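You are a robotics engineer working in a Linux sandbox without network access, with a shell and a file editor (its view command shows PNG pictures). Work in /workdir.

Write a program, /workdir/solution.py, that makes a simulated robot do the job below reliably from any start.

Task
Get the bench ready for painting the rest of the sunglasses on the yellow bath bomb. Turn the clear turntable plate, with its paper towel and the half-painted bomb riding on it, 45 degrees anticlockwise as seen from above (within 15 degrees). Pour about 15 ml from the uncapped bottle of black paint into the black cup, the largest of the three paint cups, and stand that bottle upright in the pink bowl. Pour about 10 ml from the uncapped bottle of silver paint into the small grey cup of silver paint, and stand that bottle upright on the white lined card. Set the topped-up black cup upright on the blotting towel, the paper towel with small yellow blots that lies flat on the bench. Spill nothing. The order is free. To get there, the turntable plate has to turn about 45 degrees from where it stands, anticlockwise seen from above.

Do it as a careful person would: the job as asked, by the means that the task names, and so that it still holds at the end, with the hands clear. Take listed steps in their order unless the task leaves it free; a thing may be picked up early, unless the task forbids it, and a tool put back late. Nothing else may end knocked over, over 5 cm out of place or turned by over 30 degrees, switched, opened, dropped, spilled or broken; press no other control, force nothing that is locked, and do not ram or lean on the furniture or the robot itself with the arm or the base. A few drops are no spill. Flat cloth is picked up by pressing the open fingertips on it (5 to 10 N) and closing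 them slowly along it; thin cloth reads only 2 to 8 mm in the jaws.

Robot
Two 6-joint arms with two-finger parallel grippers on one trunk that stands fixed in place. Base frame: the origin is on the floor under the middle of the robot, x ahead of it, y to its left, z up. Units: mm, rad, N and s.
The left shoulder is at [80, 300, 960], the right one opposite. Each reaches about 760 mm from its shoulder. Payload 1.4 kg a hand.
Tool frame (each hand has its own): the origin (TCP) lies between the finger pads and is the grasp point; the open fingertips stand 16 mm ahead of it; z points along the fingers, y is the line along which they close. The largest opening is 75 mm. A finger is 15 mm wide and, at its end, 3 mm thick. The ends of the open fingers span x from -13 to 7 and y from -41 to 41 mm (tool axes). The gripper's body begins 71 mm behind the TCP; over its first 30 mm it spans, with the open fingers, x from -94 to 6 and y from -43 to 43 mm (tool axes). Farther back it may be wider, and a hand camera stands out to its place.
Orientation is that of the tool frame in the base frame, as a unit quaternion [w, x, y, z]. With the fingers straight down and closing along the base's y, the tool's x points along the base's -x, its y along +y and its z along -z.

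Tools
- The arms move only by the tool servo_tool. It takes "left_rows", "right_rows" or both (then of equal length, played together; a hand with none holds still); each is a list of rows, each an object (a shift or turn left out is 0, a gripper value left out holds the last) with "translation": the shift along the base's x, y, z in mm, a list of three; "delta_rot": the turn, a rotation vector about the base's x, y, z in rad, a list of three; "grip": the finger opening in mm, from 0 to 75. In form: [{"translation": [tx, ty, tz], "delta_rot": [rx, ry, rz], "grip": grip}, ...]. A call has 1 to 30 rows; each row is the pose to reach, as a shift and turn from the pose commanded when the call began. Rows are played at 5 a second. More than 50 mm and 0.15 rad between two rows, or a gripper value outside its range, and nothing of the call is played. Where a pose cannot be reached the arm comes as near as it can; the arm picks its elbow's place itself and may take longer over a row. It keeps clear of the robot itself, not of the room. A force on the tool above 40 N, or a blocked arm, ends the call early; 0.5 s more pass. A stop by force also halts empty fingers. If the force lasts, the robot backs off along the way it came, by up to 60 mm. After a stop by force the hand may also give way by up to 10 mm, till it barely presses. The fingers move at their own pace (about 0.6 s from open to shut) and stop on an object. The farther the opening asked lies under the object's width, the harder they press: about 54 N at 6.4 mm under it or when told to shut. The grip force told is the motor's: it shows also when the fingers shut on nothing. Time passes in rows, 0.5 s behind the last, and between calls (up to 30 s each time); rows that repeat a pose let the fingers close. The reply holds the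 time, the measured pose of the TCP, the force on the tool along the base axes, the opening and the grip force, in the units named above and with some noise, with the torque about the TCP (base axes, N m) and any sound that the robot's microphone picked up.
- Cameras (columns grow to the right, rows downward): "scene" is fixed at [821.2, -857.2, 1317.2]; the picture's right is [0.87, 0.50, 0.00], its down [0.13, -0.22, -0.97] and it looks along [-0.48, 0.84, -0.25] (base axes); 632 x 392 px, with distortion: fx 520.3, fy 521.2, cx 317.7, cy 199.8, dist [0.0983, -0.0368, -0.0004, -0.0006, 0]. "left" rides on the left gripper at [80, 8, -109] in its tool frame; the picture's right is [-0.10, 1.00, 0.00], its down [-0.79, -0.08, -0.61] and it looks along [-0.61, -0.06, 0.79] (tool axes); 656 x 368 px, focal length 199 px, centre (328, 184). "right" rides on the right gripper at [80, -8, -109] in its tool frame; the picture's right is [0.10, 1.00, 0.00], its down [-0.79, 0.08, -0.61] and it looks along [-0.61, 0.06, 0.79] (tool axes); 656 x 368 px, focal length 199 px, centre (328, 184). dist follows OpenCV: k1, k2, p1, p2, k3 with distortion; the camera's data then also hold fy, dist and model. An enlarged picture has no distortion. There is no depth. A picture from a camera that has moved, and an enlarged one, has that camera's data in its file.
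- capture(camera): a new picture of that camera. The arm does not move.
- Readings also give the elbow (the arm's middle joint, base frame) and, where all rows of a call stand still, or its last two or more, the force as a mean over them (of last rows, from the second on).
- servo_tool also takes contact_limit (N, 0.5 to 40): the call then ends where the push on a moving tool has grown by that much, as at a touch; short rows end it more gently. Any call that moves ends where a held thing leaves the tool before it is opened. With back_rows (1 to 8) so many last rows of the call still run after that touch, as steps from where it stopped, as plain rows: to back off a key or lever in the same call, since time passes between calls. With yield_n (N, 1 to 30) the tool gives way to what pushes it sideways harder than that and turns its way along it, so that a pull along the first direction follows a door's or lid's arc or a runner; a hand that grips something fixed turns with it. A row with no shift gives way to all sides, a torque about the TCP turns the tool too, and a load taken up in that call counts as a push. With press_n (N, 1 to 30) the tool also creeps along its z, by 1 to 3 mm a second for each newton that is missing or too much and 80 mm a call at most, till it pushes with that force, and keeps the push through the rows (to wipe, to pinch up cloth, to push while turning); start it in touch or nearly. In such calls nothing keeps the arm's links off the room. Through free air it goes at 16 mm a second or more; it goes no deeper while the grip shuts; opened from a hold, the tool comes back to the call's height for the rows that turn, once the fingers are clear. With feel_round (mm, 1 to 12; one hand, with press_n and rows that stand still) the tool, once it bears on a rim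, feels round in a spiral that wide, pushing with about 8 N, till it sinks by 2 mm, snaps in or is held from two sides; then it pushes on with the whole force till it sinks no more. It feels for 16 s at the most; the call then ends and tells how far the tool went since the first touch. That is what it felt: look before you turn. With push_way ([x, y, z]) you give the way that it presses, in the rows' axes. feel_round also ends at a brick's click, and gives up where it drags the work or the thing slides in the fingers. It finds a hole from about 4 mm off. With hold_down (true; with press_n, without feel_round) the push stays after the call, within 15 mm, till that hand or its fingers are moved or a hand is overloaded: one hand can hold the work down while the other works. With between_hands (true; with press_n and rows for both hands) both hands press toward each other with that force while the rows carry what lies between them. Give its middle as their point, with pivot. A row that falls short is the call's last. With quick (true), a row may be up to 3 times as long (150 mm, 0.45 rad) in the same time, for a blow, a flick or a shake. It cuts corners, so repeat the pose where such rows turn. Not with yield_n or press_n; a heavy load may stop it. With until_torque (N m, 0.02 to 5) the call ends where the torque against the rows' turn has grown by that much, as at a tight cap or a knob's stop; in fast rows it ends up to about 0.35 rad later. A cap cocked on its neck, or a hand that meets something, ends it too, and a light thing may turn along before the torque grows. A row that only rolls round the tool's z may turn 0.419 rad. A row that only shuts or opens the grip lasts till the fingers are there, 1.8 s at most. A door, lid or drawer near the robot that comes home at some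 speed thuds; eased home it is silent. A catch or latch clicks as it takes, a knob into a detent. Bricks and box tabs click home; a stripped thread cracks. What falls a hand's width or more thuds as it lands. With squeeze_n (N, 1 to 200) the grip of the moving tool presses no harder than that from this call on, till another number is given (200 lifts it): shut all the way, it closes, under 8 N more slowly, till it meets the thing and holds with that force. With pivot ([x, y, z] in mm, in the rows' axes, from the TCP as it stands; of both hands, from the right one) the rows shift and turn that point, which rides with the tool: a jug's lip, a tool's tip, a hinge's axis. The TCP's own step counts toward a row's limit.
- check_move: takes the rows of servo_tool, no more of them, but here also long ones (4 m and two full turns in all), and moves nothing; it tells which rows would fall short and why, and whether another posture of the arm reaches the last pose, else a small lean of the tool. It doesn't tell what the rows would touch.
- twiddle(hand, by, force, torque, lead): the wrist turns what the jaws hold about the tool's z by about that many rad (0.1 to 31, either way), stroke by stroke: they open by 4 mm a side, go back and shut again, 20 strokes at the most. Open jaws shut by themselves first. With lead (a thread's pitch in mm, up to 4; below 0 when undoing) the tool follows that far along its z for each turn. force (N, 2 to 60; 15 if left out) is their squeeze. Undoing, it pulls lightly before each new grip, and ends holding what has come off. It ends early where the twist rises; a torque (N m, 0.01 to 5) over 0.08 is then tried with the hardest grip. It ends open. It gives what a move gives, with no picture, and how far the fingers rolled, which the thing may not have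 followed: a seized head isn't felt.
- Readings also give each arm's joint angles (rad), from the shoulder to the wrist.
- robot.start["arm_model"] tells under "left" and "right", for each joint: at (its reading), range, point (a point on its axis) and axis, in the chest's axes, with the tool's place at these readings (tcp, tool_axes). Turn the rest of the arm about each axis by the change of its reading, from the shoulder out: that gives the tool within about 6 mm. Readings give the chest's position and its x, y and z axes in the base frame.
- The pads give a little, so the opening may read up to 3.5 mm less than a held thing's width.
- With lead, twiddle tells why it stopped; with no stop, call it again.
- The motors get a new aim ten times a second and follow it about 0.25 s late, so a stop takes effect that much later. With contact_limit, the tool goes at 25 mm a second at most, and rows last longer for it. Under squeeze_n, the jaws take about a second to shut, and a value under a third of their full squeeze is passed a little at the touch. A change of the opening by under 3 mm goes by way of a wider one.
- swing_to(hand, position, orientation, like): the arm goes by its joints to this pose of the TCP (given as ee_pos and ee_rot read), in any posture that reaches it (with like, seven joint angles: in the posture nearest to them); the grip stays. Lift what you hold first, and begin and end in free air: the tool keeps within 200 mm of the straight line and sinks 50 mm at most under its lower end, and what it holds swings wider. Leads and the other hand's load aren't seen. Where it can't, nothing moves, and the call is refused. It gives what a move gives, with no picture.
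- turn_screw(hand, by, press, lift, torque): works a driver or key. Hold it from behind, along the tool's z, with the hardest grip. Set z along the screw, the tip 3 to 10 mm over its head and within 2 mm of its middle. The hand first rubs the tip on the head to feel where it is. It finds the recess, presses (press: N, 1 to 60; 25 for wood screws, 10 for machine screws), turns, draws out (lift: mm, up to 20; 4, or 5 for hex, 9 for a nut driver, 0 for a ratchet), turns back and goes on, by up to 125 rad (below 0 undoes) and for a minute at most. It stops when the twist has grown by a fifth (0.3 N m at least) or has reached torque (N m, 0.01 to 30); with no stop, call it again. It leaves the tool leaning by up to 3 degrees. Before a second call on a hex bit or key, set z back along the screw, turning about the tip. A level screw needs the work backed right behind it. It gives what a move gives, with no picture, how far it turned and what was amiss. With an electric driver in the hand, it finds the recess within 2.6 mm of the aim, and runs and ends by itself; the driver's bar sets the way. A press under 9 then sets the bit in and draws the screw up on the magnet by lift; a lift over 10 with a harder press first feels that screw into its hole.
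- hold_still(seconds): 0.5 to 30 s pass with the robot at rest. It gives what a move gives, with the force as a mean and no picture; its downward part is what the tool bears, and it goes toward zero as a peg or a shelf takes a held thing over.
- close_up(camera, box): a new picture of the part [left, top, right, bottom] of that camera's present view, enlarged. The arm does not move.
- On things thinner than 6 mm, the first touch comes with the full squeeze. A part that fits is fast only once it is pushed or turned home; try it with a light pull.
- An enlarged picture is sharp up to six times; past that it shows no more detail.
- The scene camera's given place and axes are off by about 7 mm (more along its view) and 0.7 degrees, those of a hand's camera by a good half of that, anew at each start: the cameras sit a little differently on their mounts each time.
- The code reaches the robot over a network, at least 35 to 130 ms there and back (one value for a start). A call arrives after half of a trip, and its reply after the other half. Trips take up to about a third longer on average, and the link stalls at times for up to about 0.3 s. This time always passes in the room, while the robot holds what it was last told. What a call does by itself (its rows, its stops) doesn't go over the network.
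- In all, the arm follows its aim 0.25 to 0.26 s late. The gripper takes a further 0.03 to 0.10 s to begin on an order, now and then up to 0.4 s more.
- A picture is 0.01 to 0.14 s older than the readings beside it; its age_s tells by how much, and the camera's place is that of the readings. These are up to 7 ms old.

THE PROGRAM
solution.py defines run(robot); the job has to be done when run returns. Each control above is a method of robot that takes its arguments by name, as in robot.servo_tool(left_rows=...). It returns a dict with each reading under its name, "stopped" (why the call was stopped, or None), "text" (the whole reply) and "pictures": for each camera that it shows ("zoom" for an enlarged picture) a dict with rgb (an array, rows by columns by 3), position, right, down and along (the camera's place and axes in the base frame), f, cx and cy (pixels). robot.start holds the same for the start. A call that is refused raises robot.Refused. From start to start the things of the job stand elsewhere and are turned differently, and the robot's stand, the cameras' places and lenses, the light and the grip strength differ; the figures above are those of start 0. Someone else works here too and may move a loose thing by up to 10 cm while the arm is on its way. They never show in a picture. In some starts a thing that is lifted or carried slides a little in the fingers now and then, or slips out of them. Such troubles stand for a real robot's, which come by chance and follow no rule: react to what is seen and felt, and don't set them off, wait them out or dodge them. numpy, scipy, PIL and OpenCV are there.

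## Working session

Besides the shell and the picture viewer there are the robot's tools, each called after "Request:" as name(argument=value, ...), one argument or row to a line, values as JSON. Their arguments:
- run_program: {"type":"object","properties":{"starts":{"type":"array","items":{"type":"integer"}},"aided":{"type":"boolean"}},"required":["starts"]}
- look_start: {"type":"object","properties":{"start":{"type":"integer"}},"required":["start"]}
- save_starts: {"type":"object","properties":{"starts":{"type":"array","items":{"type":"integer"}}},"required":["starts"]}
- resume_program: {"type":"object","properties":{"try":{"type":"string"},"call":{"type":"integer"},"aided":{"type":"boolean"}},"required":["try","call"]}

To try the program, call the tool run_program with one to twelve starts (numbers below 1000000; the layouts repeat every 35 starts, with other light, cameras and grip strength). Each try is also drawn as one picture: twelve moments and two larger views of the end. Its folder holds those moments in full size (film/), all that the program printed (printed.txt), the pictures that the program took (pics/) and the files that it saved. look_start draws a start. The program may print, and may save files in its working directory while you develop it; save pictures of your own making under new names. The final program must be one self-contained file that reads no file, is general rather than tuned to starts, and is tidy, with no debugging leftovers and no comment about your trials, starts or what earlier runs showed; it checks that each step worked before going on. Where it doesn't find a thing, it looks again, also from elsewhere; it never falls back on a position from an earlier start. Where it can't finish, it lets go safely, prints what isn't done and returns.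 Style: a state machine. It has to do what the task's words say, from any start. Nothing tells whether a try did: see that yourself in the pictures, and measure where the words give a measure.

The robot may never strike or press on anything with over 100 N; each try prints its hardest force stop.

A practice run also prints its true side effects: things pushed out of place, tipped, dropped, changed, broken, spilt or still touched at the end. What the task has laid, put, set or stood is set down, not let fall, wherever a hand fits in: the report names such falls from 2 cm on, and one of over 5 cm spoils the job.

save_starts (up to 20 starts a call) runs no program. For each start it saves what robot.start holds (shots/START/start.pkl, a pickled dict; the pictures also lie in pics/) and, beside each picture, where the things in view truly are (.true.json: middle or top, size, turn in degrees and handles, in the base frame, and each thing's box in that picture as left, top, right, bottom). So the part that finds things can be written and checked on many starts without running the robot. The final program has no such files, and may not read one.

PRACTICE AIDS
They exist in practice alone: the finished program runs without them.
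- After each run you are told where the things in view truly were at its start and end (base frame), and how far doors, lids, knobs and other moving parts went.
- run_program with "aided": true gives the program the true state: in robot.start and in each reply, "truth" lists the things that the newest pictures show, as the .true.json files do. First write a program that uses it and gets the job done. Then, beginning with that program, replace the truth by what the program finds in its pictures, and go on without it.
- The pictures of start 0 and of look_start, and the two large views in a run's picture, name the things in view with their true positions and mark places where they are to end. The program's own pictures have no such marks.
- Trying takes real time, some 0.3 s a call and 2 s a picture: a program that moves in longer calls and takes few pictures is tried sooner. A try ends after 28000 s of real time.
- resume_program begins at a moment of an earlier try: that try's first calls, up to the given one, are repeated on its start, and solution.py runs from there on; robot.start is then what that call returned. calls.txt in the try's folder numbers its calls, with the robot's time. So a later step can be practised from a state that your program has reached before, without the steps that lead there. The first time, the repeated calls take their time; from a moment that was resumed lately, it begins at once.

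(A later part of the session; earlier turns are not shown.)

```bash
cd /workdir; cat src/p1_geometry.py src/p2_views.py
```

```text
"""Gets the bench ready for painting: two pours, two bottles and a cup put away, one plate turned.

The mottled bench top is mapped first. Every later picture is placed on that map, which tells
where its camera, and so the hand, truly is. A state machine then works through the job.
"""
import itertools
from dataclasses import dataclass

import cv2
import numpy as np
from scipy import ndimage
from scipy.optimize import least_squares
from scipy.spatial.transform import Rotation

BENCH = 900.0
OPEN = 75.0
HANDS = {"left": 1.0, "right": -1.0}
DEG = np.pi / 180
UP = np.array([0.0, 0.0, 1.0])


class Trouble(Exception):
    """A step could not be carried out."""


class Moved(Trouble):
    """Something no longer stands where the plan took it to be."""


# ---------------------------------------------------------------- poses

def turn(axis, angle):
    """Poses (4 x 4) that turn about the x, y or z axis."""
    angle = np.asarray(angle, float)
    i, j = {"x": (1, 2), "y": (2, 0), "z": (0, 1)}[axis]
    out = np.tile(np.eye(4), angle.shape + (1, 1))
    out[..., i, i] = out[..., j, j] = np.cos(angle)
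    out[..., j, i] = np.sin(angle)
    out[..., i, j] = -np.sin(angle)
    return out


def shift(x, y, z):
    """Poses (4 x 4) that shift."""
    way = np.stack(np.broadcast_arrays(x, y, z), -1)
    out = np.tile(np.eye(4), way.shape[:-1] + (1, 1))
    out[..., :3, 3] = way
    return out


def carry(pose, points):
    """Points of a pose's own frame, in the outer frame."""
    return np.asarray(points) @ np.swapaxes(pose[..., :3, :3], -1, -2) + pose[..., None, :3, 3]


def nudge(pose, step):
    """The pose after a shift and a turn about its own origin, both in the outer axes."""
    out = pose.copy()
    out[:3, :3] = Rotation.from_rotvec(step[3:]).as_matrix() @ pose[:3, :3]
    out[:3, 3] += step[:3]
    return out


def step_between(a, b):
    """The nudge that takes pose a to pose b."""
    spin = Rotation.from_matrix(b[..., :3, :3] @ np.swapaxes(a[..., :3, :3], -1, -2))
    return np.concatenate([b[..., :3, 3] - a[..., :3, 3], spin.as_rotvec()], -1)


def straight(*poses, spacing=6.0):
    """Closely spaced poses along straight lines through the given ones."""
    out = [poses[0]]
    for a, b in zip(poses, poses[1:]):
        step = step_between(a, b)
        count = int(max(norm(step[:3]), 150 * norm(step[3:])) / spacing) + 1
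        out += [nudge(a, step * (k + 1) / count) for k in range(count)]
    return np.array(out)


def norm(vectors):
    return np.linalg.norm(vectors, axis=-1)


def lean(pose):
    """The angle between a pose's z axis and the vertical."""
    return np.arccos(np.clip(pose[..., 2, 2], -1, 1))


def wrapped(angle, period=2 * np.pi):
    return (angle + period / 2) % period - period / 2


def circle(radius, z=0.0, count=32):
    angle = np.arange(count) * 2 * np.pi / count
    return np.stack([radius * np.cos(angle), radius * np.sin(angle), np.full(count, z)], -1)


def combinations(*axes):
    """One flat array for each axis, together running through all their combinations."""
    return [a.ravel() for a in np.meshgrid(*axes, indexing="ij")]


# ---------------------------------------------------------------- the arm's build

UPPER_ARM, FOREARM, WRIST_LINK = 264.0, (245.0, 60.0), 74.0
FINGERS_DOWN = np.diag([-1.0, 1.0, -1.0, 1.0])
WRIST_TO_TCP = np.array([44.0, 0.0, 166.3])
JOINT_LOW = np.array([-1.6, -1.0, -1.12, -3.1, -1.536, -2.059])
JOINT_HIGH = np.array([1.6, 2.059, 1.48, -0.035, 1.536, 2.059])


def joints_of(hand, reply):
    """Six joint angles, zero with the forearm level and the fingers down, alike for both arms."""
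    q, side = reply[hand + "_joint angles"], HANDS[hand]
    return np.array([-side * q[0], q[1], q[3] - np.pi / 2, q[4] - np.pi / 2,
                     side * (q[5] - np.pi / 2), side * q[6]])


def links(hand, q):
    """The poses of upper arm, forearm, wrist and tool."""
    q = np.moveaxis(np.asarray(q, float), -1, 0)
    upper = shift(60, 300 * HANDS[hand], 960) @ turn("z", q[0]) @ shift(20, 0, 0) @ turn("y", q[1])
    fore = upper @ shift(0, 0, UPPER_ARM) @ turn("y", q[2])
    wrist = fore @ shift(FOREARM[0], 0, FOREARM[1]) @ turn("y", q[3]) @ shift(0, 0, -WRIST_LINK)
    tool = wrist @ turn("x", q[4]) @ turn("z", q[5]) @ (FINGERS_DOWN @ shift(*WRIST_TO_TCP))
    return upper, fore, wrist, tool


def tool_pose(hand, q):
    return links(hand, q)[3]


def solve_joints(hand, pose):
    """Joint angles for tool poses. Out of reach, the elbow comes out beyond its limit."""
    wrist = pose[..., :3, 3] - pose[..., :3, :3] @ WRIST_TO_TCP - [60, 300 * HANDS[hand], 960]
    heading = np.arctan2(wrist[..., 1], wrist[..., 0])
    m = turn("z", -heading) @ pose @ FINGERS_DOWN
    pitch = np.arctan2(m[..., 0, 2], m[..., 2, 2])
    out = norm(wrist[..., :2]) - 20 + WRIST_LINK * np.sin(pitch)
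    up = wrist[..., 2] + WRIST_LINK * np.cos(pitch)
    span = np.hypot(out, up)
    cosine = (UPPER_ARM ** 2 + span ** 2 - np.hypot(*FOREARM) ** 2) / (2 * UPPER_ARM * span)
    shoulder = np.arctan2(out, up) - np.arccos(np.clip(cosine, -1, 1))
    fore = np.arctan2(out - UPPER_ARM * np.sin(shoulder),
                      up - UPPER_ARM * np.cos(shoulder)) - np.arctan2(*FOREARM)
    return np.stack([heading, shoulder, fore - shoulder, pitch - fore,
                     -np.arcsin(np.clip(m[..., 1, 2], -1, 1)),
                     np.arctan2(m[..., 1, 0], m[..., 1, 1])], -1)


def joint_room(q):
    """How far the joints are from their nearest limit."""
    return np.minimum(q - JOINT_LOW, JOINT_HIGH - q).min(-1)


def joint_line(*postures, spacing=0.025):
    """Closely spaced postures along straight lines through the given ones."""
    out = [np.array(postures[:1], float)]
    for a, b in zip(postures, postures[1:]):
        count = int(np.abs(np.subtract(b, a) * [1, 1, 1, 0.6, 0.5, 0.4]).max() / spacing) + 2
        out.append(np.linspace(a, b, count)[1:])
    return np.concatenate(out)


# Bodies are sets of balls, each a row of x, y, z and radius.
FINGER = np.array([(x, thick / 2, z, thick / 2)
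                   for z, back, front, thick in [(14, -4, 5, 4), (7, -11, 5, 5), (0, -19, 5, 6),
                                                 (-9, -27, 4, 8), (-19, -34, 2, 12),
                                                 (-31, -42, 0, 16), (-44, -55, -2, 22),
                                                 (-58, -83, -3, 26)]
                   for x in np.linspace(back, front, int((front - back) / max(9, thick)) + 2)])
PALM = np.array([(x, y, -73, 14) for x in (-83, -57, -31, -5) for y in (-32, -11, 11, 32)], float)
BARREL = np.array([(-44, 0, z, 31) for z in (-100, -125, -150, -175)] + [(-83, 0, -97, 16)], float)
ARM_LINKS = [np.array([(0, 0, z, 45) for z in range(0, 265, 66)], float),
             np.array([(x, 0, 58, 40) for x in range(0, 246, 49)], float),
             np.array([(45, 0, 0, 34), (70, 0, 0, 36), (60, 0, 25, 32)], float)]


def carry_balls(pose, balls):
    centres = carry(pose, balls[:, :3])
    return np.concatenate([centres, np.broadcast_to(balls[:, 3:], centres.shape[:-1] + (1,))], -1)


def finger_balls(opening):
    return [(FINGER + [0, opening / 2, 0, 0]) * [1, side, 1, 1] for side in (1, -1)]


def arm_parts(hand, q, opening, mount):
    """The arm as a list of convex parts. The last two are the camera's stalk and the camera."""
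    camera = mount[:3, 3] - 13 * mount[:3, 2]
    stalk = np.c_[np.linspace([-10, 0, camera[2]], camera, 6)[:-1], np.full(5, 8.0)]
    *arm, tool = links(hand, q)
    gripper = finger_balls(opening) + [PALM, BARREL, stalk, np.r_[camera, 19.0][None]]
    return ([carry_balls(pose, part) for pose, part in zip(arm, ARM_LINKS)]
            + [carry_balls(tool, part) for part in gripper])


# ---------------------------------------------------------------- pictures and the bench map

def blur(image, sigma):
    return cv2.GaussianBlur(image, (0, 0), sigma)


def camera_pose(picture):
    pose = shift(*picture["position"])
    axes = np.array([picture["right"], picture["down"], picture["along"]]).T
    pose[:3, :3] = Rotation.from_matrix(axes).as_matrix()
    return pose


class Grid:
    """Level points in rows (along x) and columns (along y)."""

    def __init__(self, low, high, cell):
        self.low, self.cell = np.array(low, float), cell
        x, y = np.meshgrid(*(np.arange(a, b, cell) for a, b in zip(low, high)), indexing="ij")
        self.xy = np.stack([x, y], -1)
        self.shape = x.shape

    @classmethod
    def around(cls, centre, reach, cell):
        return cls(centre[:2] - reach, centre[:2] + reach, cell)


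BENCH_GRID = Grid((290, -850), (980, 750), 1.5)


class View:
    """A picture without distortion, and the pose of the camera that took it."""

    def __init__(self, picture, pose=None):
        self.rgb, self.f = picture["rgb"], picture["f"]
        self.centre = np.array([picture["cx"], picture["cy"]]) - 0.5
        self.lens = np.array([[self.f, 0, self.centre[0]], [0, self.f, self.centre[1]], [0, 0, 1]])
        self.free = np.ones(self.rgb.shape[:2], np.float32)
        if "dist" in picture:
            lens = self.lens.copy()
            lens[1, 1] = picture["fy"]
            self.rgb, self.free = (cv2.undistort(a, lens, np.array(picture["dist"], float), None, self.lens)
                                   for a in (self.rgb, self.free))
        self.size = np.array(self.free.shape[::-1])
        self.pose = camera_pose(picture) if pose is None else pose
        self.expected = self.pose
        red, green, blue = np.moveaxis(np.log(self.rgb.astype(np.float32) + 6), -1, 0)
        self.tones = np.dstack([(red + green + blue) / 3, red - green, green - blue])
        self.bench_tone = np.zeros(3, np.float32)
        self.located = False

    @property
    def eye(self):
        return self.pose[:3, 3]

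    def project(self, points):
        local = (points - self.eye) @ self.pose[:3, :3]
        depth = local[..., 2:]
        return np.where(depth > 5, local[..., :2] / np.maximum(depth, 5) * self.f + self.centre, -1e4)

    def rays(self, pixels):
        """Directions in the camera's own axes."""
        return np.concatenate([(pixels - self.centre) / self.f, np.ones(pixels.shape[:-1] + (1,))], -1)

    def at_pixels(self, image, pixels):
        pixels = pixels.astype(np.float32)
        flat = cv2.remap(image, pixels.reshape(-1, pixels.shape[-2], 2), None, cv2.INTER_LINEAR)
        return flat.reshape(pixels.shape[:-1] + image.shape[2:])

    def at_points(self, image, points):
        return self.at_pixels(image, self.project(points))

    def from_above(self, image, grid, z):
        """The image as it would lie on the level plane at height z."""
        plane = np.array([[0, grid.cell, grid.low[0] - self.eye[0]],
                          [grid.cell, 0, grid.low[1] - self.eye[1]], [0, 0, z - self.eye[2]]])
        warp = self.lens @ self.pose[:3, :3].T @ plane
        out = cv2.warpPerspective(image, warp, grid.shape[::-1], flags=cv2.INTER_LINEAR | cv2.WARP_INVERSE_MAP)
        rows, columns = np.ogrid[:grid.shape[0], :grid.shape[1]]
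        out[warp[2, 0] * columns < 5 - warp[2, 2] - warp[2, 1] * rows] = 0
        return out

    def outline(self, points):
        """The convex outline, in pixels, of those of the points that lie ahead."""
        pixels = self.project(points)
        pixels = pixels[pixels[:, 0] != -1e4].astype(np.float32)
        return cv2.convexHull(pixels)[:, 0] if len(pixels) > 2 else pixels

    def cover(self, mask, points, value=0):
        outline = self.outline(points)
        if len(outline) > 2:
            cv2.fillConvexPoly(mask, np.round(outline).astype(np.int32), value)

    def hide(self, balls):
        """Marks what lies behind a convex set of balls as not seen."""
        ways = np.array([w for w in itertools.product((-1, 0, 1), repeat=3) if any(w)], float)
        skin = balls[:, None, :3] + (balls[:, None, 3:] + 1) * ways / norm(ways)[:, None]
        self.cover(self.free, skin.reshape(-1, 3))

    def texture(self):
        """The bench top's mottle from above, and where it shows. Also learns the bench's colour."""
        tones = self.from_above(self.tones, BENCH_GRID, BENCH)
        seen = self.from_above(self.free, BENCH_GRID, BENCH) > 0.99
        seen &= norm(BENCH_GRID.xy - self.eye[:2]) < 4.5 * (self.eye[2] - BENCH)
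        if seen.sum() < 1000:
            return np.zeros((2,) + BENCH_GRID.shape, np.float32)
        smooth = blur(tones, 1.0)
        sample = smooth[seen][::5]
        self.bench_tone = np.median(sample[sample[:, 0] > np.percentile(sample[:, 0], 75) - 0.4], 0)
        off = smooth - self.bench_tone
        bench = seen & (np.abs(off[..., 0] + 0.05) < 0.5) & (np.abs(off[..., 1:]).max(-1) < 0.075)
        bench = cv2.erode(bench.astype(np.float32), np.ones((7, 7)))
        grey = tones[..., 0] * bench
        fine, coarse = (blur(grey, s) / (blur(bench, s) + 1e-6) for s in (0.9, 3.5))
        mottle = (fine - coarse) * bench
        return mottle / (np.sqrt(blur(mottle ** 2, 8) / (blur(bench, 8) + 1e-6)) + 1e-3), bench

    def rays_to(self, spots):
        """Directions, in the camera's own axes, to spots (x, y) of the bench."""
        return (np.c_[spots, np.full(len(spots), BENCH)] - self.eye) @ self.pose[:3, :3]

    def landing(self, rays):
        """Where rays meet the bench, and how these spots move with a nudge of the camera."""
        ways = rays @ self.pose[:3, :3].T
        ways = ways * (BENCH - self.eye[2]) / ways[:, 2:]
        slide = np.concatenate([np.tile(np.eye(2), (len(ways), 1, 1)), -ways[:, :2, None] / ways[:, 2:, None]], -1)
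        return (self.eye + ways)[:, :2], np.concatenate([slide, np.cross(ways[:, None], slide)], -1)


def match_textures(first, second, reach, count, half=18):
    """Pairs of bench spots that look alike in two textures, at most reach cells apart."""
    (a, a_shown), (b, b_shown) = first, second
    width = 2 * half + 1
    share = cv2.blur(a_shown, (width, width))
    usable = (share > 0.6) & (cv2.blur(b_shown, (width, width)) > 0.5)
    stride = max(10, int(np.sqrt(usable.sum() / count)))
    b = np.pad(b, reach)
    pairs = []
    for i, j in np.argwhere(usable[half:-half:stride, half:-half:stride]) * stride:
        score = cv2.matchTemplate(b[i:i + width + 2 * reach, j:j + width + 2 * reach],
                                  a[i:i + width, j:j + width], cv2.TM_CCORR)
        m, n = np.unravel_index(score.argmax(), score.shape)
        if score[m, n] > 0.28 * width ** 2 * share[i + half, j + half] and 0 < min(m, n) <= max(m, n) < 2 * reach:
            peak = np.array([m + vertex(*score[m - 1:m + 2, n]), n + vertex(*score[m, n - 1:n + 2])])
            spot = BENCH_GRID.xy[i + half, j + half]
            pairs.append([spot, spot + (peak - reach) * BENCH_GRID.cell])
    return np.array(pairs).reshape(-1, 2, 2)


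def vertex(before, at, after):
    """Where the parabola through three evenly spaced values peaks, from the middle one."""
    return (before - after) / (2 * min(before + after - 2 * at, -1e-9))


POSE_PRIOR = np.repeat([1 / 10.0, 1 / (3 * DEG)], 3) ** 2


def adjust_together(views, ties):
    """Moves the cameras till tied rays meet on the bench. Returns each view's count of good ties."""
    size = 6 * len(views)
    heights = np.tile([0, 0, 1.0, 0, 0, 0], len(views))
    for scale in (20, 10, 5, 3, 2, 1.5, 1, 1, 0.7, 0.7):
        weights = np.tile(POSE_PRIOR, len(views))
        matrix = np.diag(weights) + 100 * np.outer(heights, heights)
        slope = weights * np.concatenate([step_between(v.expected, v.pose) for v in views])
        good = np.zeros(len(views))
        for i, j, rays_i, rays_j in ties:
            (a, move_a), (b, move_b) = views[i].landing(rays_i), views[j].landing(rays_j)
            weight = 1 / (scale + norm(a - b) ** 2 / scale) ** 2
            move = np.concatenate([move_a, -move_b], -1)
            index = np.r_[6 * i:6 * i + 6, 6 * j:6 * j + 6]
            matrix[np.ix_(index, index)] += np.einsum("n,nka,nkb->ab", weight, move, move)
            slope[index] += np.einsum("n,nka,nk->a", weight, move, a - b)
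            good[[i, j]] += (norm(a - b) < 1.2).sum()
        for view, step in zip(views, np.linalg.solve(matrix, -slope).reshape(-1, 6)):
            view.pose = nudge(view.pose, step)
    return good


def register(views):
    """Brings a set of views into agreement about the bench top."""
    for reach in (44, 10, 4):
        textures = [view.texture() for view in views]
        ties = []
        for i, j in itertools.combinations(range(len(views)), 2):
            pairs = match_textures(textures[i], textures[j], reach, 45)
            if len(pairs) >= 4:
                ties.append((i, j, views[i].rays_to(pairs[:, 0]), views[j].rays_to(pairs[:, 1])))
        for view, good in zip(views, adjust_together(views, ties)):
            view.located = good >= 30


class BenchMap:
    """The mottle of the bench top, by which later pictures are placed."""

    def __init__(self, views):
        mottle, count = (sum(part) for part in zip(*(view.texture() for view in views)))
        self.texture = mottle / np.maximum(count, 1) ** 0.85, np.minimum(count, 1)

    def locate(self, view):
        """Corrects the view's pose, if it shows enough of the bench."""
        for reach in (16, 4):
            pairs = match_textures(view.texture(), self.texture, reach, 130)
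            if len(pairs) < 15:
                view.pose = view.expected
                return
            rays = view.rays_to(pairs[:, 0])
            for scale in (8, 4, 2, 1, 0.6, 0.6):
                spots, move = view.landing(rays)
                miss = spots - pairs[:, 1]
                weight = 1 / (scale + norm(miss) ** 2 / scale) ** 2
                matrix = np.diag(10 * POSE_PRIOR) + np.einsum("n,nka,nkb->ab", weight, move, move)
                slope = (10 * POSE_PRIOR * step_between(view.expected, view.pose)
                         + np.einsum("n,nka,nk->a", weight, move, miss))
                view.pose = nudge(view.pose, np.linalg.solve(matrix, -slope))
        change = step_between(view.expected, view.pose)
        view.located = ((norm(miss) < 1).sum() >= max(15, 0.4 * len(miss))
                        and norm(change[:3]) < 15 and norm(change[3:]) < 4 * DEG)
        if not view.located:
            view.pose = view.expected
```

```bash
cd /workdir; cat src/p3_find.py src/p5_arm.py
```

```text
# ---------------------------------------------------------------- finding things

# Weights on a view's tones (brightness, red over green, green over blue): 1 is a clear contrast.
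GREY, WHITE, BRIGHT = (-1.5, -2.2, -2.2), (2.2, -3.0, -3.0), (6.0, 0.0, 0.0)
PAINT, PINK, YELLOW = (-2.5, -2.5, -2.5), (0.0, 8.0, -8.0), (0.0, 0.0, 3.0)


@dataclass(eq=False)
class Mark:
    """Points at one height with a tone: an outline if they have normals, else a patch."""
    points: np.ndarray
    tone: tuple
    normals: np.ndarray = None
    gap: float = 3.0
    weight: float = 1.0


def round_mark(radius, z, tone, gap=3.0, weight=1.0, facing=1):
    return Mark(circle(radius, z, 24), tone, circle(facing, 0, 24), gap, weight)


def oblong_mark(length, width, z, centre=(0, 0)):
    corners = np.array([(1, 1), (-1, 1), (-1, -1), (1, -1), (1, 1)]) * (length / 2, width / 2) + centre
    points = np.concatenate([np.linspace(a, b, 15)[1::2] for a, b in zip(corners, corners[1:])])
    normals = np.repeat([(0, 1, 0), (-1, 0, 0), (0, -1, 0), (1, 0, 0)], 7, 0)
    return Mark(np.c_[points, np.full(len(points), z)], WHITE, normals.astype(float), 6.0)


@dataclass(eq=False)
class Shape:
    """What a kind of thing looks like. The first mark is the outline by which it is measured."""
    marks: list
    cell: float
    wall: tuple = ()
    hollow: bool = False
    sides: tuple = ()
    symmetry: float = 0.0

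    @property
    def radius(self):
        return max(r for r, _ in self.wall) if self.wall else min(self.sides) / 2

    @property
    def height(self):
        return self.wall[-1][1]

    def skin(self):
        if self.wall:
            return np.concatenate([circle(r + 2, z, 16) for r, z in self.wall])
        return self.marks[0].points + 3 * self.marks[0].normals


def cup_shape(foot, rim, height):
    return Shape([round_mark(rim, height - 1, GREY), round_mark(foot, 1, GREY, weight=0.5),
                  Mark(circle(0.75 * rim, height - 1, 12), GREY, weight=0.5)],
                 2.0, ((foot, 0), (rim - 2, height - 2), (rim, height)))


BOTTLE = Shape([round_mark(13.4, 88, BRIGHT, 1.8), round_mark(10, 88, BRIGHT, 1.8, facing=-1),
                round_mark(18, 3, PAINT, weight=0.7), Mark(circle(10, 8, 8), PAINT, weight=0.7)],
               1.5, ((19, 0), (19, 70), (13.5, 85), (13.5, 89), (10.5, 90), (10.5, 103)))
BLACK_CUP, SILVER_CUP = cup_shape(22, 35.2, 36), cup_shape(18.5, 29.2, 27)
BOWL = Shape([round_mark(58, 49, PINK, 4.0), Mark(circle(40, 49, 12), PINK)],
             3.0, ((22, 4), (38, 12), (49, 25), (55, 38), (58, 51)), hollow=True)
CARD = Shape([oblong_mark(127, 76, 1), Mark(circle(25, 1, 8), WHITE, weight=0.5)],
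             4.0, sides=(127, 76), symmetry=np.pi)
BLOTTER = Shape([oblong_mark(230, 152, 0.5), Mark(circle(55, 0.5, 8), WHITE, weight=0.5)],
                4.0, sides=(230, 152), symmetry=np.pi)
# The turntable shows by its towel and the bomb. Its origin is the pivot; the towel overhangs along -x.
TURNTABLE = Shape([oblong_mark(175, 138, 18, (-10, 2.8)), Mark(circle(22, 32, 8), YELLOW, weight=0.5),
                   Mark(circle(34, 33, 24) + [-4, 4, 0], YELLOW, circle(1, 0, 24), 5.0, 0.5)],
                  4.0, sides=(152, 152), symmetry=2 * np.pi)


@dataclass(eq=False)
class Thing:
    name: str
    shape: Shape
    pose: np.ndarray

    @property
    def place(self):
        return self.pose[:3, 3]


def toned(view, tone):
    return (view.tones - view.bench_tone) @ np.array(tone, np.float32)


def likeness(shape, views, grid, foot=BENCH):
    """How well the shape fits the views at each grid point (0 to 1), and at which turn."""
    pad = int(max(norm(m.points[:, :2]).max() + m.gap for m in shape.marks) / grid.cell) + 2
    rows, columns = grid.shape
    wide = Grid(grid.low - pad * grid.cell, grid.xy[-1, -1] + (pad + 1) * grid.cell, grid.cell)
    yaws = np.arange(0, shape.symmetry or 1e-3, 5 * DEG)
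    total = np.zeros((len(yaws), rows, columns), np.float32)

    def window(image, point):
        i, j = np.round(point[:2] / grid.cell).astype(int) + pad
        return image[i:i + rows, j:j + columns]

    for mark in shape.marks:
        z = foot + mark.points[0, 2]
        layers = [(v.from_above(toned(v, mark.tone), wide, z), v.from_above(v.free, wide, z) > 0.99) for v in views]
        if shape.symmetry:
            count = sum(seen for _, seen in layers).astype(np.float32)
            layers = [(sum(np.clip(tone, -0.3, 2) * seen for tone, seen in layers) / np.maximum(count, 1), count > 0)]
        for score, yaw in zip(total, yaws):
            fit, shown = np.zeros((2, rows, columns), np.float32)
            gaps = 0 if mark.normals is None else mark.gap * mark.normals
            inner, outer = (carry(turn("z", yaw), mark.points + side * gaps) for side in (-1, 1))
            for (tone, seen), (a, b) in itertools.product(layers, zip(inner, outer)):
                both = window(seen, a) & window(seen, b)
                contrast = window(tone, a) - (0 if mark.normals is None else window(tone, b))
                fit += np.clip(contrast, -0.5, 1) * both
                shown += both
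            score += mark.weight * fit / (shown + len(inner) * (0.1 + 0.03 * len(layers)))
    return total.max(0) / sum(m.weight for m in shape.marks), yaws[total.argmax(0)]


def search(shape, views, low, high, taken=(), foot=BENCH):
    """The likeliest pose of the shape in a part of the bench, clear of the taken things, and its likeness."""
    grid = Grid(low, high, shape.cell)
    score, yaw = likeness(shape, views, grid, foot)
    for other in taken:
        score[norm(grid.xy - other.place[:2]) < 0.7 * (other.shape.radius + shape.radius)] = 0
    best = np.unravel_index(score.argmax(), score.shape)
    return shift(*grid.xy[best], foot) @ turn("z", yaw[best]), score[best]


def edge_offsets(view, image, points, normals, reach):
    """For each point, how far along its normal the image falls most, by how much, and if all that shows."""
    along = np.linspace(-reach - 1.5, reach + 1.5, 61)
    lines = points[:, None] + along[:, None] * normals[:, None]
    profile = view.at_points(image, lines)
    fall = -ndimage.gaussian_filter1d(profile, 2.0, axis=1, order=1)
    span = int(1.5 / (along[1] - along[0]))
    at = span + fall[:, span:-span].argmax(1)
    rows = np.arange(len(at))
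    return along[at], profile[rows, at - span] - profile[rows, at + span], view.at_points(view.free, lines).min(1) > 0.99


def refine(shape, views, pose):
    """Fits the shape's outline closely. Returns the pose, the share of the shown outline that
    agrees, and how many whole outlines' worth agree."""
    mark = shape.marks[0]
    images = [toned(view, mark.tone) for view in views]
    for reach, scale in ((mark.gap + 1.5, 1.5), (2.5, 0.5)):
        points, normals = carry(pose, mark.points), mark.normals @ pose[:3, :3].T
        moves = np.c_[normals[:, :2], np.cross(points - pose[:3, 3], normals)[:, 2] / 100]
        offsets, weights, shown = [], [], 0
        for view, image in zip(views, images):
            offset, contrast, seen = edge_offsets(view, image, points, normals, reach)
            across = norm(np.cross(points - view.eye, normals)) / norm(points - view.eye) ** 2
            sharp = np.minimum(view.f * across, 2.5)
            seen &= sharp > 0.3
            offsets.append(offset)
            weights.append(seen * (contrast > 0.25) * sharp)
            shown += seen.sum()
        offsets, weights, moves = np.ravel(offsets), np.ravel(weights), np.tile(moves, (len(views), 1))
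        step = np.zeros(3)
        for _ in range(8):
            trust = weights / (1 + ((offsets - moves @ step) / scale) ** 2)
            step = np.linalg.solve(moves.T * trust @ moves + 0.05 * np.eye(3), moves.T @ (trust * offsets))
        pose = nudge(pose, np.r_[step[:2], 0, 0, 0, step[2] / 100])
    agree = ((weights > 0) & (np.abs(offsets - moves @ step) < 0.35 * mark.gap + 0.2)).sum()
    return pose, agree / max(shown, 1), agree / len(points)


def paint_darkness(bottle, views):
    """How much darker than the bench the lower part of a bottle looks."""
    points = carry(bottle.pose, circle(8, 8, 8))[None]
    return -np.median(np.concatenate([(v.at_points(v.tones, points)[..., 0] - v.bench_tone[0])
                                      [v.at_points(v.free, points) > 0.99] for v in views]))


CLUTTER_GRID = Grid((200, -900), (930, 900), 6.0)
CLUTTER_LEVELS = BENCH + np.arange(0, 216, 6.0)


def find_clutter(views, things):
    """Cells above the bench that other objects may fill: no view sees through them to bare bench."""
    shape = CLUTTER_GRID.shape + CLUTTER_LEVELS.shape
    empty, filled = np.zeros((2,) + shape)
    for view in views:
        off = blur(view.tones, 0.7) - view.bench_tone
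        bare = (off[..., 0] > -0.6) & (off[..., 0] < 0.45) & (np.abs(off[..., 1:]).max(-1) < 0.07)
        other = view.free * ~bare
        bare = view.free * bare
        for thing in things:
            view.cover(other, carry(thing.pose, thing.shape.skin()))
            if thing.shape in (CARD, BLOTTER):
                view.cover(bare, carry(thing.pose, thing.shape.skin()), 1)
        for k, z in enumerate(CLUTTER_LEVELS):
            empty[..., k] += view.from_above(bare, CLUTTER_GRID, z)
            filled[..., k] += view.from_above(other, CLUTTER_GRID, z)
    cells = np.logical_and.accumulate((filled > 1.5) & (empty < 0.5 + 0.12 * filled), -1)
    front = np.argmax((empty[..., 0] > 2 * filled[..., 0] + 1).mean(1) > 0.6)
    cells[:front + 3] = False
    return cells


# ---------------------------------------------------------------- driving an arm

FINGERTIP = np.array([6.5, 0.0, 16.5])
FINGERTIP_BOX = [235, 110, 421, 214]
ROWS_A_CALL = 29
FAST, STEADY, GENTLE = 190.0, 90.0, 40.0


class Arm:
    """One arm. Its joints and poses are the true ones: readings plus what the pictures have shown."""

    def __init__(self, robot, hand):
        self.robot, self.hand, self.reply = robot, hand, robot.start
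        self.aim = tool_pose(hand, self.read_joints)
        self.mount = np.linalg.inv(self.aim) @ camera_pose(robot.start["pictures"][hand])
        self.usual_offset = np.zeros(6)
        self.offset = np.zeros(6)
        self.opening = OPEN

    @property
    def read_joints(self):
        return joints_of(self.hand, self.reply)

    @property
    def joints(self):
        return self.read_joints + self.offset

    @property
    def pose(self):
        return tool_pose(self.hand, self.joints)

    @property
    def width(self):
        return self.reply[self.hand + "_width"]

    def parts(self):
        return arm_parts(self.hand, self.joints, self.width, self.mount)

    def rows(self, aims):
        """Servo rows for the given aims, the last of which becomes the arm's aim."""
        steps = step_between(self.aim, np.array(aims))
        self.aim = aims[-1]
        return [{"translation": s[:3].tolist(), "delta_rot": s[3:].tolist(), "grip": float(self.opening)}
                for s in steps]

    def send(self, aims, **options):
        self.reply = self.robot.servo_tool(**{self.hand + "_rows": self.rows(aims)}, **options)
        if self.reply["stopped"]:
            self.aim = tool_pose(self.hand, self.read_joints)
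            raise Trouble(f"the {self.hand} arm was stopped: {self.reply['stopped']}")

    def paced(self, path, speed, keep_lead=False):
        """Splits a path of postures into calls, each a list of aims that sets off and ends softly."""
        aims = tool_pose(self.hand, path - self.offset)
        lead = step_between(aims[0], self.aim)
        steps = step_between(aims[:-1], aims[1:])
        effort = np.max([norm(steps[:, :3]), 290 * norm(steps[:, 3:]),
                         220 * np.abs(np.diff(path, axis=0)).max(1)], 0)
        clock = np.r_[0, np.cumsum(effort + 1e-6)] / speed * 5
        calls = int(clock[-1] / (ROWS_A_CALL - 4)) + 1
        count = int(clock[-1] / calls) + 4
        pace = np.minimum(np.minimum(np.arange(count), np.arange(count)[::-1]) + 0.5, 3)
        out = []
        for call in range(calls):
            done = (call + np.cumsum(pace) / pace.sum()) / calls
            postures = np.stack([np.interp(done * clock[-1], clock, q) for q in path.T], -1)
            out.append([nudge(aim, lead * (1 if keep_lead else 1 - part))
                        for aim, part in zip(tool_pose(self.hand, postures - self.offset), done)])
        return out

    def follow(self, path, speed, keep_lead=False):
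        """Plays a path of postures. With keep_lead the aim stays as far ahead of the tool as it is."""
        for aims in self.paced(path, speed, keep_lead):
            self.send(aims + aims[-1:])

    def move(self, *poses, speed=STEADY, keep_lead=False):
        """Moves the tool along straight lines."""
        self.follow(solve_joints(self.hand, straight(self.pose, *poses)), speed, keep_lead)

    def settle(self, goal, within=1.0, tries=3):
        """Leads the aim on until the soft joints have brought the tool to the goal."""
        for _ in range(tries):
            miss = step_between(self.pose, goal)
            if norm(miss[:3]) < within and norm(miss[3:]) < 0.7 * DEG * within:
                return
            limit = np.repeat([8, 0.05], 3)
            self.send([nudge(self.aim, np.clip(0.9 * miss, -limit, limit))] * 2)

    def grip(self, opening, **options):
        self.opening = opening
        self.send([self.aim] * 3, **options)

    def saw_from(self, camera):
        """Takes over the camera pose that a located picture has shown."""
        def misfit(extra):
            miss = step_between(tool_pose(self.hand, self.read_joints + self.usual_offset + extra),
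                                camera @ np.linalg.inv(self.mount))
            return np.r_[miss[:3] / 0.15, miss[3:] / (0.08 * DEG), extra / (0.6 * DEG)]
        self.offset = self.usual_offset + least_squares(misfit, np.zeros(6)).x


def fingertips_in_camera(views, opening):
    """The point midway between the fingertips in the camera's axes, from close-ups against the bench."""
    grey = blur(np.max([view.rgb.mean(-1) for view in views], 0).astype(np.float32), 1.0)
    dark = grey < (np.percentile(grey, 60) + np.percentile(grey[-20:], 10)) / 2
    labels, count = ndimage.label(dark)
    if count < 2:
        raise Trouble("the fingertips do not show in the hand's camera")
    tips = []
    for finger in 1 + np.argsort(-np.bincount(labels.ravel())[1:])[:2]:
        pixels = np.argwhere(labels == finger)[:, ::-1]
        top = pixels[:, 1].min()
        tips.append([pixels[pixels[:, 1] <= top + 4, 0].mean(), top])
    return views[0].rays(np.array(tips)), opening + 3.3


def mount_from_tips(rotation, rays, apart):
    """The camera's pose in the tool, given its turn and the rays to the two fingertips."""
    ways = rays @ rotation.T
    ways /= norm(ways[:, ::2])[:, None]
    mount = shift(*(FINGERTIP - ways.mean(0) * apart / abs(ways[0, 1] - ways[1, 1])))
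    mount[:3, :3] = rotation
    return mount


def calibrate(arms, tips, shots, views):
    """Fits joint offsets and camera mounts to the registered views, and these to the base frame."""
    middle = np.array([550.0, 0.0, BENCH])

    def in_base(x, pose):
        out = turn("z", x[20]) @ shift(*-middle) @ pose
        out[:3, 3] = middle + (1 + x[21]) * out[:3, 3] + [300 * x[18], 300 * x[19], 0]
        return out

    def mount(x, k):
        turned = nudge(arms[k].mount, np.r_[0, 0, 0, x[9 * k + 6:9 * k + 9]])
        return mount_from_tips(turned[:3, :3], *tips[k])

    def misfit(x):
        out = [x[:18] / np.tile(np.repeat([2 * DEG, 0.35 * DEG], [6, 3]), 2)]
        for k, arm in enumerate(arms):
            readings, poses = zip(*((q, in_base(x, view.pose)) for q, view in shots[k] if view.located))
            miss = step_between(tool_pose(arm.hand, readings + x[9 * k:9 * k + 6]) @ mount(x, k), np.array(poses))
            out.append((miss / np.repeat([1.0, 0.3 * DEG], 3)).ravel())
        return np.concatenate(out)

    fit = least_squares(misfit, np.zeros(22), loss="soft_l1", f_scale=2.0)
    mounts = [mount(fit.x, k) for k in range(len(arms))]
    for k, arm in enumerate(arms):
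        arm.mount = mounts[k]
        arm.offset = arm.usual_offset = fit.x[9 * k:9 * k + 6]
    for view in views:
        view.pose = view.expected = in_base(fit.x, view.pose) if view.located else view.expected
    return np.sqrt(np.mean(fit.fun ** 2))
```

```bash
cd /workdir; cat dev/ex3.py dev/rec.py dev/replay.py dev/f1.py dev/f2.py dev/tools_truth.py
```

```text
SURVEY = np.array([[0.0, 0.05, -0.35, -0.1, 0.0, 0.0],
                   [0.45, 0.42, -0.6, -0.1, -0.6, 1.7], [-0.2, 0.5, -0.7, -0.1, -0.6, 2.0],
                   [0.0, 0.75, -1.05, -0.4, -0.1, 1.2], [-0.5, 0.2, -0.45, -0.1, 0.0, 0.3],
                   [0.5, 0.45, -0.8, -0.1, 0.0, -0.5],
                   [0.2, 0.5, -0.7, -0.1, 0.6, -2.0], [-0.45, 0.42, -0.6, -0.1, 0.6, -1.7]])
def survey(robot):
    arms=[Arm(robot,h) for h in HANDS]
    def both(paths):
        for calls in itertools.zip_longest(*(a.paced(p,FAST) for a,p in zip(arms,paths))):
            calls=[c or [a.aim] for a,c in zip(arms,calls)];n=max(map(len,calls))+1
            r=robot.servo_tool(**{a.hand+'_rows':a.rows(c+c[-1:]*(n-len(c))) for a,c in zip(arms,calls)})
            for a in arms: a.reply=r
    if min(a.pose[2,3] for a in arms)<1020:
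        both([solve_joints(a.hand,straight(a.pose,shift(0,0,max(1030-a.pose[2,3],0))@a.pose)) for a in arms])
    shots=[[],[]];tz=[[],[]];views=[]
    for k,q in enumerate(SURVEY):
        both([joint_line(a.joints,q) for a in arms])
        for i,a in enumerate(arms):
            v=View(robot.capture(camera=a.hand)['pictures'][a.hand]);shots[i].append((a.read_joints,v));views.append(v)
            v.qs=[b.read_joints for b in arms]
            if k in (1,2,6): tz[i].append(View(robot.close_up(camera=a.hand,box=FINGERTIP_BOX)['pictures']['zoom']))
        if k==0: views.append(View(robot.capture(camera='scene')['pictures']['scene']));views[-1].qs=[b.read_joints for b in arms];sc=views[-1]
    tips=[fingertips_in_camera(z,a.width) for z,a in zip(tz,arms)]
    register(views)
    rms=calibrate(arms,tips,shots,views)
    np.set_printoptions(precision=1,suppress=True)
    print('located',sum(v.located for v in views),len(views),'rms %.2f'%rms,[(a.offset/DEG,a.mount[:3,3]) for a in arms])
    for v in views:
        for a,q in zip(arms,v.qs):
            for p in arm_parts(a.hand,q+a.offset,75,a.mount): v.hide(p)
    return arms,views,sc,both
def run(robot):
    survey(robot)

# ---- dev recorder
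import pickle as _pk, traceback as _tb, time as _tm
_run = run
class _Rec:
    def __init__(s, robot):
        s._r = robot; s.start = robot.start; s.Refused = robot.Refused; s.log = [('start', {}, s._slim(robot.start))]
    def _slim(s, r):
        r = dict(r); r['pictures'] = {c: {k: v for k, v in p.items() if k != 'rgb'} for c, p in r.get('pictures', {}).items()}
        return r
    def __getattr__(s, name):
        f = getattr(s._r, name)
        def call(**kw):
            r = f(**kw); s.log.append((name, kw, s._slim(r)))
            if 'truth' in r and r['truth']: s.truth = {**s.__dict__.get('truth', {}), **{t['name']: t for t in r['truth']}}
            return r
        return call
def run(robot):
    global ROBOT
    ROBOT = r = _Rec(robot); t = _tm.time()
    try: _run(r)
    except Exception: _tb.print_exc(); print(_tb.format_exc()[-1500:])
    finally:
        _pk.dump(r.log, open('log.pkl', 'wb')); print('real s', round(_tm.time() - t), 'cpu', round(_tm.process_time()))
import pickle,glob,numpy as np,os
from PIL import Image
class End(BaseException): pass
class Replay:
    class Refused(Exception): pass
    def __init__(s,d):
        s.d=glob.glob('/workdir/runs/'+d)[0];s.log=pickle.load(open(s.d+'/log.pkl','rb'));s.i=0
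        F=sorted((f for f in glob.glob(s.d+'/pics/*.png') if '/000_' not in f),key=lambda f:int(os.path.basename(f).split('_')[0]));I=[i for i,l in enumerate(s.log) if i and l[2]['pictures']]
        assert len(F)==len(I),(len(F),len(I));s.files=dict(zip(I,F));s.start=s.get(0)
        s.truth={}
        for n,k,r in s.log[::-1]:
            for t in r.get('truth') or []: s.truth[t['name']]=t
    def get(s,i):
        r=dict(s.log[i][2]);r['pictures']={c:{**p,'rgb':np.array(Image.open(s.files[i] if i else f'{s.d}/pics/000_{c}.png').convert('RGB'))} for c,p in r['pictures'].items()}
        return r
    def __getattr__(s,name):
        def call(**kw):
            s.i+=1
            if s.i>=len(s.log) or s.log[s.i][0]!=name or s.log[s.i][1].get('camera')!=kw.get('camera'): raise End(s.i,name)
            return s.get(s.i)
        return call
import sys,time,pickle
from PIL import Image
exec(''.join(open('/workdir/'+f).read() for f in ('src/p1_geometry.py','src/p2_views.py','src/p3_find.py')))
np.set_printoptions(precision=1,suppress=True,linewidth=200)
ims=[]
for s in (1,4,8,10,21,28):
    D,T=pickle.load(open(f'/workdir/dev/sv{s}.pkl','rb'));views=[]
    for d in D: v=View.__new__(View);v.__dict__=d;views.append(v)
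    things=[];t0=time.time();print(s)
    for n,sh,lo,hi in (('turntable plate',TURNTABLE,600,900),('blotting paper towel',BLOTTER,550,900),('pink weighing bowl',BOWL,300,680),('batch card',CARD,300,680),('black paint cup',BLACK_CUP,300,680),('silver paint cup',SILVER_CUP,300,680),('bottle',BOTTLE,300,680),('bottle',BOTTLE,300,680)):
        p,sc=search(sh,views,(lo,-780),(hi,680),things);p,a,b=refine(sh,views,p);th=Thing(n,sh,p);things.append(th)
        if n=='bottle': n=min(('black paint bottle','silver paint bottle'),key=lambda k:norm(T[k]['centre'][:2]-p[:2,3]))
        m=sh.marks[0];o=[edge_offsets(v,toned(v,m.tone),carry(p,m.points),m.normals@p[:3,:3].T,3) for v in views];o=np.concatenate([x[0][(x[1]>.3)&x[2]] for x in o])
        print('  %-22s %.2f agree %.2f %.1f'%(n,sc,a,b),p[:2,3]-T[n]['centre'][:2],'off %.1f'%np.median(o),('dark %.2f'%paint_darkness(th,views)) if sh is BOTTLE else round(np.arctan2(p[1,0],p[0,0])/DEG,1) if sh.symmetry else '')
    c=find_clutter(views,things);print(round(time.time()-t0))
    ims.append(cv2.applyColorMap((c.sum(-1)*7).astype('u1')[::-1,::-1].repeat(2,0).repeat(2,1),cv2.COLORMAP_TURBO)[...,::-1])
Image.fromarray(np.vstack([np.hstack(ims[i:i+2]) for i in (0,2,4)])).save('/workdir/v/a.png')
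import sys,time,pickle,os
sys.path[:0]=['/workdir/dev']
exec(''.join(open('/workdir/'+f).read() for f in ('src/p1_geometry.py','src/p2_views.py','src/p3_find.py')))
from replay import *
np.set_printoptions(precision=1,suppress=True,linewidth=200)
if not os.path.exists('/workdir/dev/cal.pkl'):
  out=[]
  for s in (1,4,8,10,21,28):
    D,T=pickle.load(open(f'/workdir/dev/sv{s}.pkl','rb'));views=[]
    for d in D: v=View.__new__(View);v.__dict__=d;views.append(v)
    things=[];A=[];B=[]
    for n,sh,lo,hi in (('blotting paper towel',BLOTTER,550,900),('pink weighing bowl',BOWL,300,680),('batch card',CARD,300,680),('black paint cup',BLACK_CUP,300,680),('silver paint cup',SILVER_CUP,300,680),('bottle',BOTTLE,300,680),('bottle',BOTTLE,300,680)):
        p,sc=search(sh,views,(lo,-780),(hi,680),things);p,a,b=refine(sh,views,p);things.append(Thing(n,sh,p))
        if n=='bottle': n=min(('black paint bottle','silver paint bottle'),key=lambda k:norm(T[k]['centre'][:2]-p[:2,3]))
        A.append(complex(*p[:2,3]));B.append(complex(*T[n]['centre'][:2]))
    k,c=np.polyfit(A,B,1);print(s,'scale %.4f'%abs(k),'res',np.abs(np.polyval([k,c],A)-B))
    P=[]
    for v in views:
        p=turn('z',np.angle(k))@v.pose;z=k*complex(*v.eye[:2])+c;p[:3,3]=z.real,z.imag,900+abs(k)*(v.eye[2]-900);P.append(p)
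    R=Replay(f'005_start{s}');print('  scene',step_between(camera_pose(R.start['pictures']['scene']),P[2])/[1,1,1,DEG,DEG,DEG])
    del P[2],views[2]
    for i,h in enumerate(HANDS):
        m=np.linalg.inv(tool_pose(h,joints_of(h,R.start)))@camera_pose(R.start['pictures'][h])
        out.append((s,h,np.array([v.qs[i] for v in views[i::2]]),np.array(P[i::2]),m))
  pickle.dump(out,open('/workdir/dev/cal.pkl','wb'))
for base in (1e-3,15):
 for s,h,Q,P,m in pickle.load(open('/workdir/dev/cal.pkl','rb')):
    o=shift(60,300*HANDS[h],920)
    def f(x):
        B=nudge(o,x[12:18]*[1,1,1,DEG,DEG,0])@np.linalg.inv(o)
        e=step_between(B@tool_pose(h,Q+x[:6]*DEG)@nudge(m,x[6:12]*[1,1,1,DEG,DEG,DEG]),P)/np.repeat([1,.3*DEG],3)
        return np.r_[e.ravel(),x/np.repeat([3,3,8,.4,base,base/10],3)]
    r=least_squares(f,np.zeros(18));print(s,h[0],r.x[:6],r.x[6:9],r.x[12:17],'rms',r.fun[:-18].reshape(-1,6).std(0))
import json,pickle,glob,sys
import numpy as np
def truth(s):
    out={}
    for c in ['scene','left','right']:
        for t in json.load(open(f'/workdir/shots/{s}/pics/000_{c}.true.json'))['things']:
            n=t['name']
            if n=='lid': n='lid%d'%(t['centre'][1]>0)
            out.setdefault(n,t)
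    return out
if __name__=='__main__':
  names=set()
  for s in range(20): names|=set(truth(s))
  for n in sorted(names):
    print(n)
    for s in range(20):
        t=truth(s).get(n)
        if t: print('  ',s,t['centre'],t.get('size'),t.get('yaw'),t.get('handles',''),t.get('corners',''))
```

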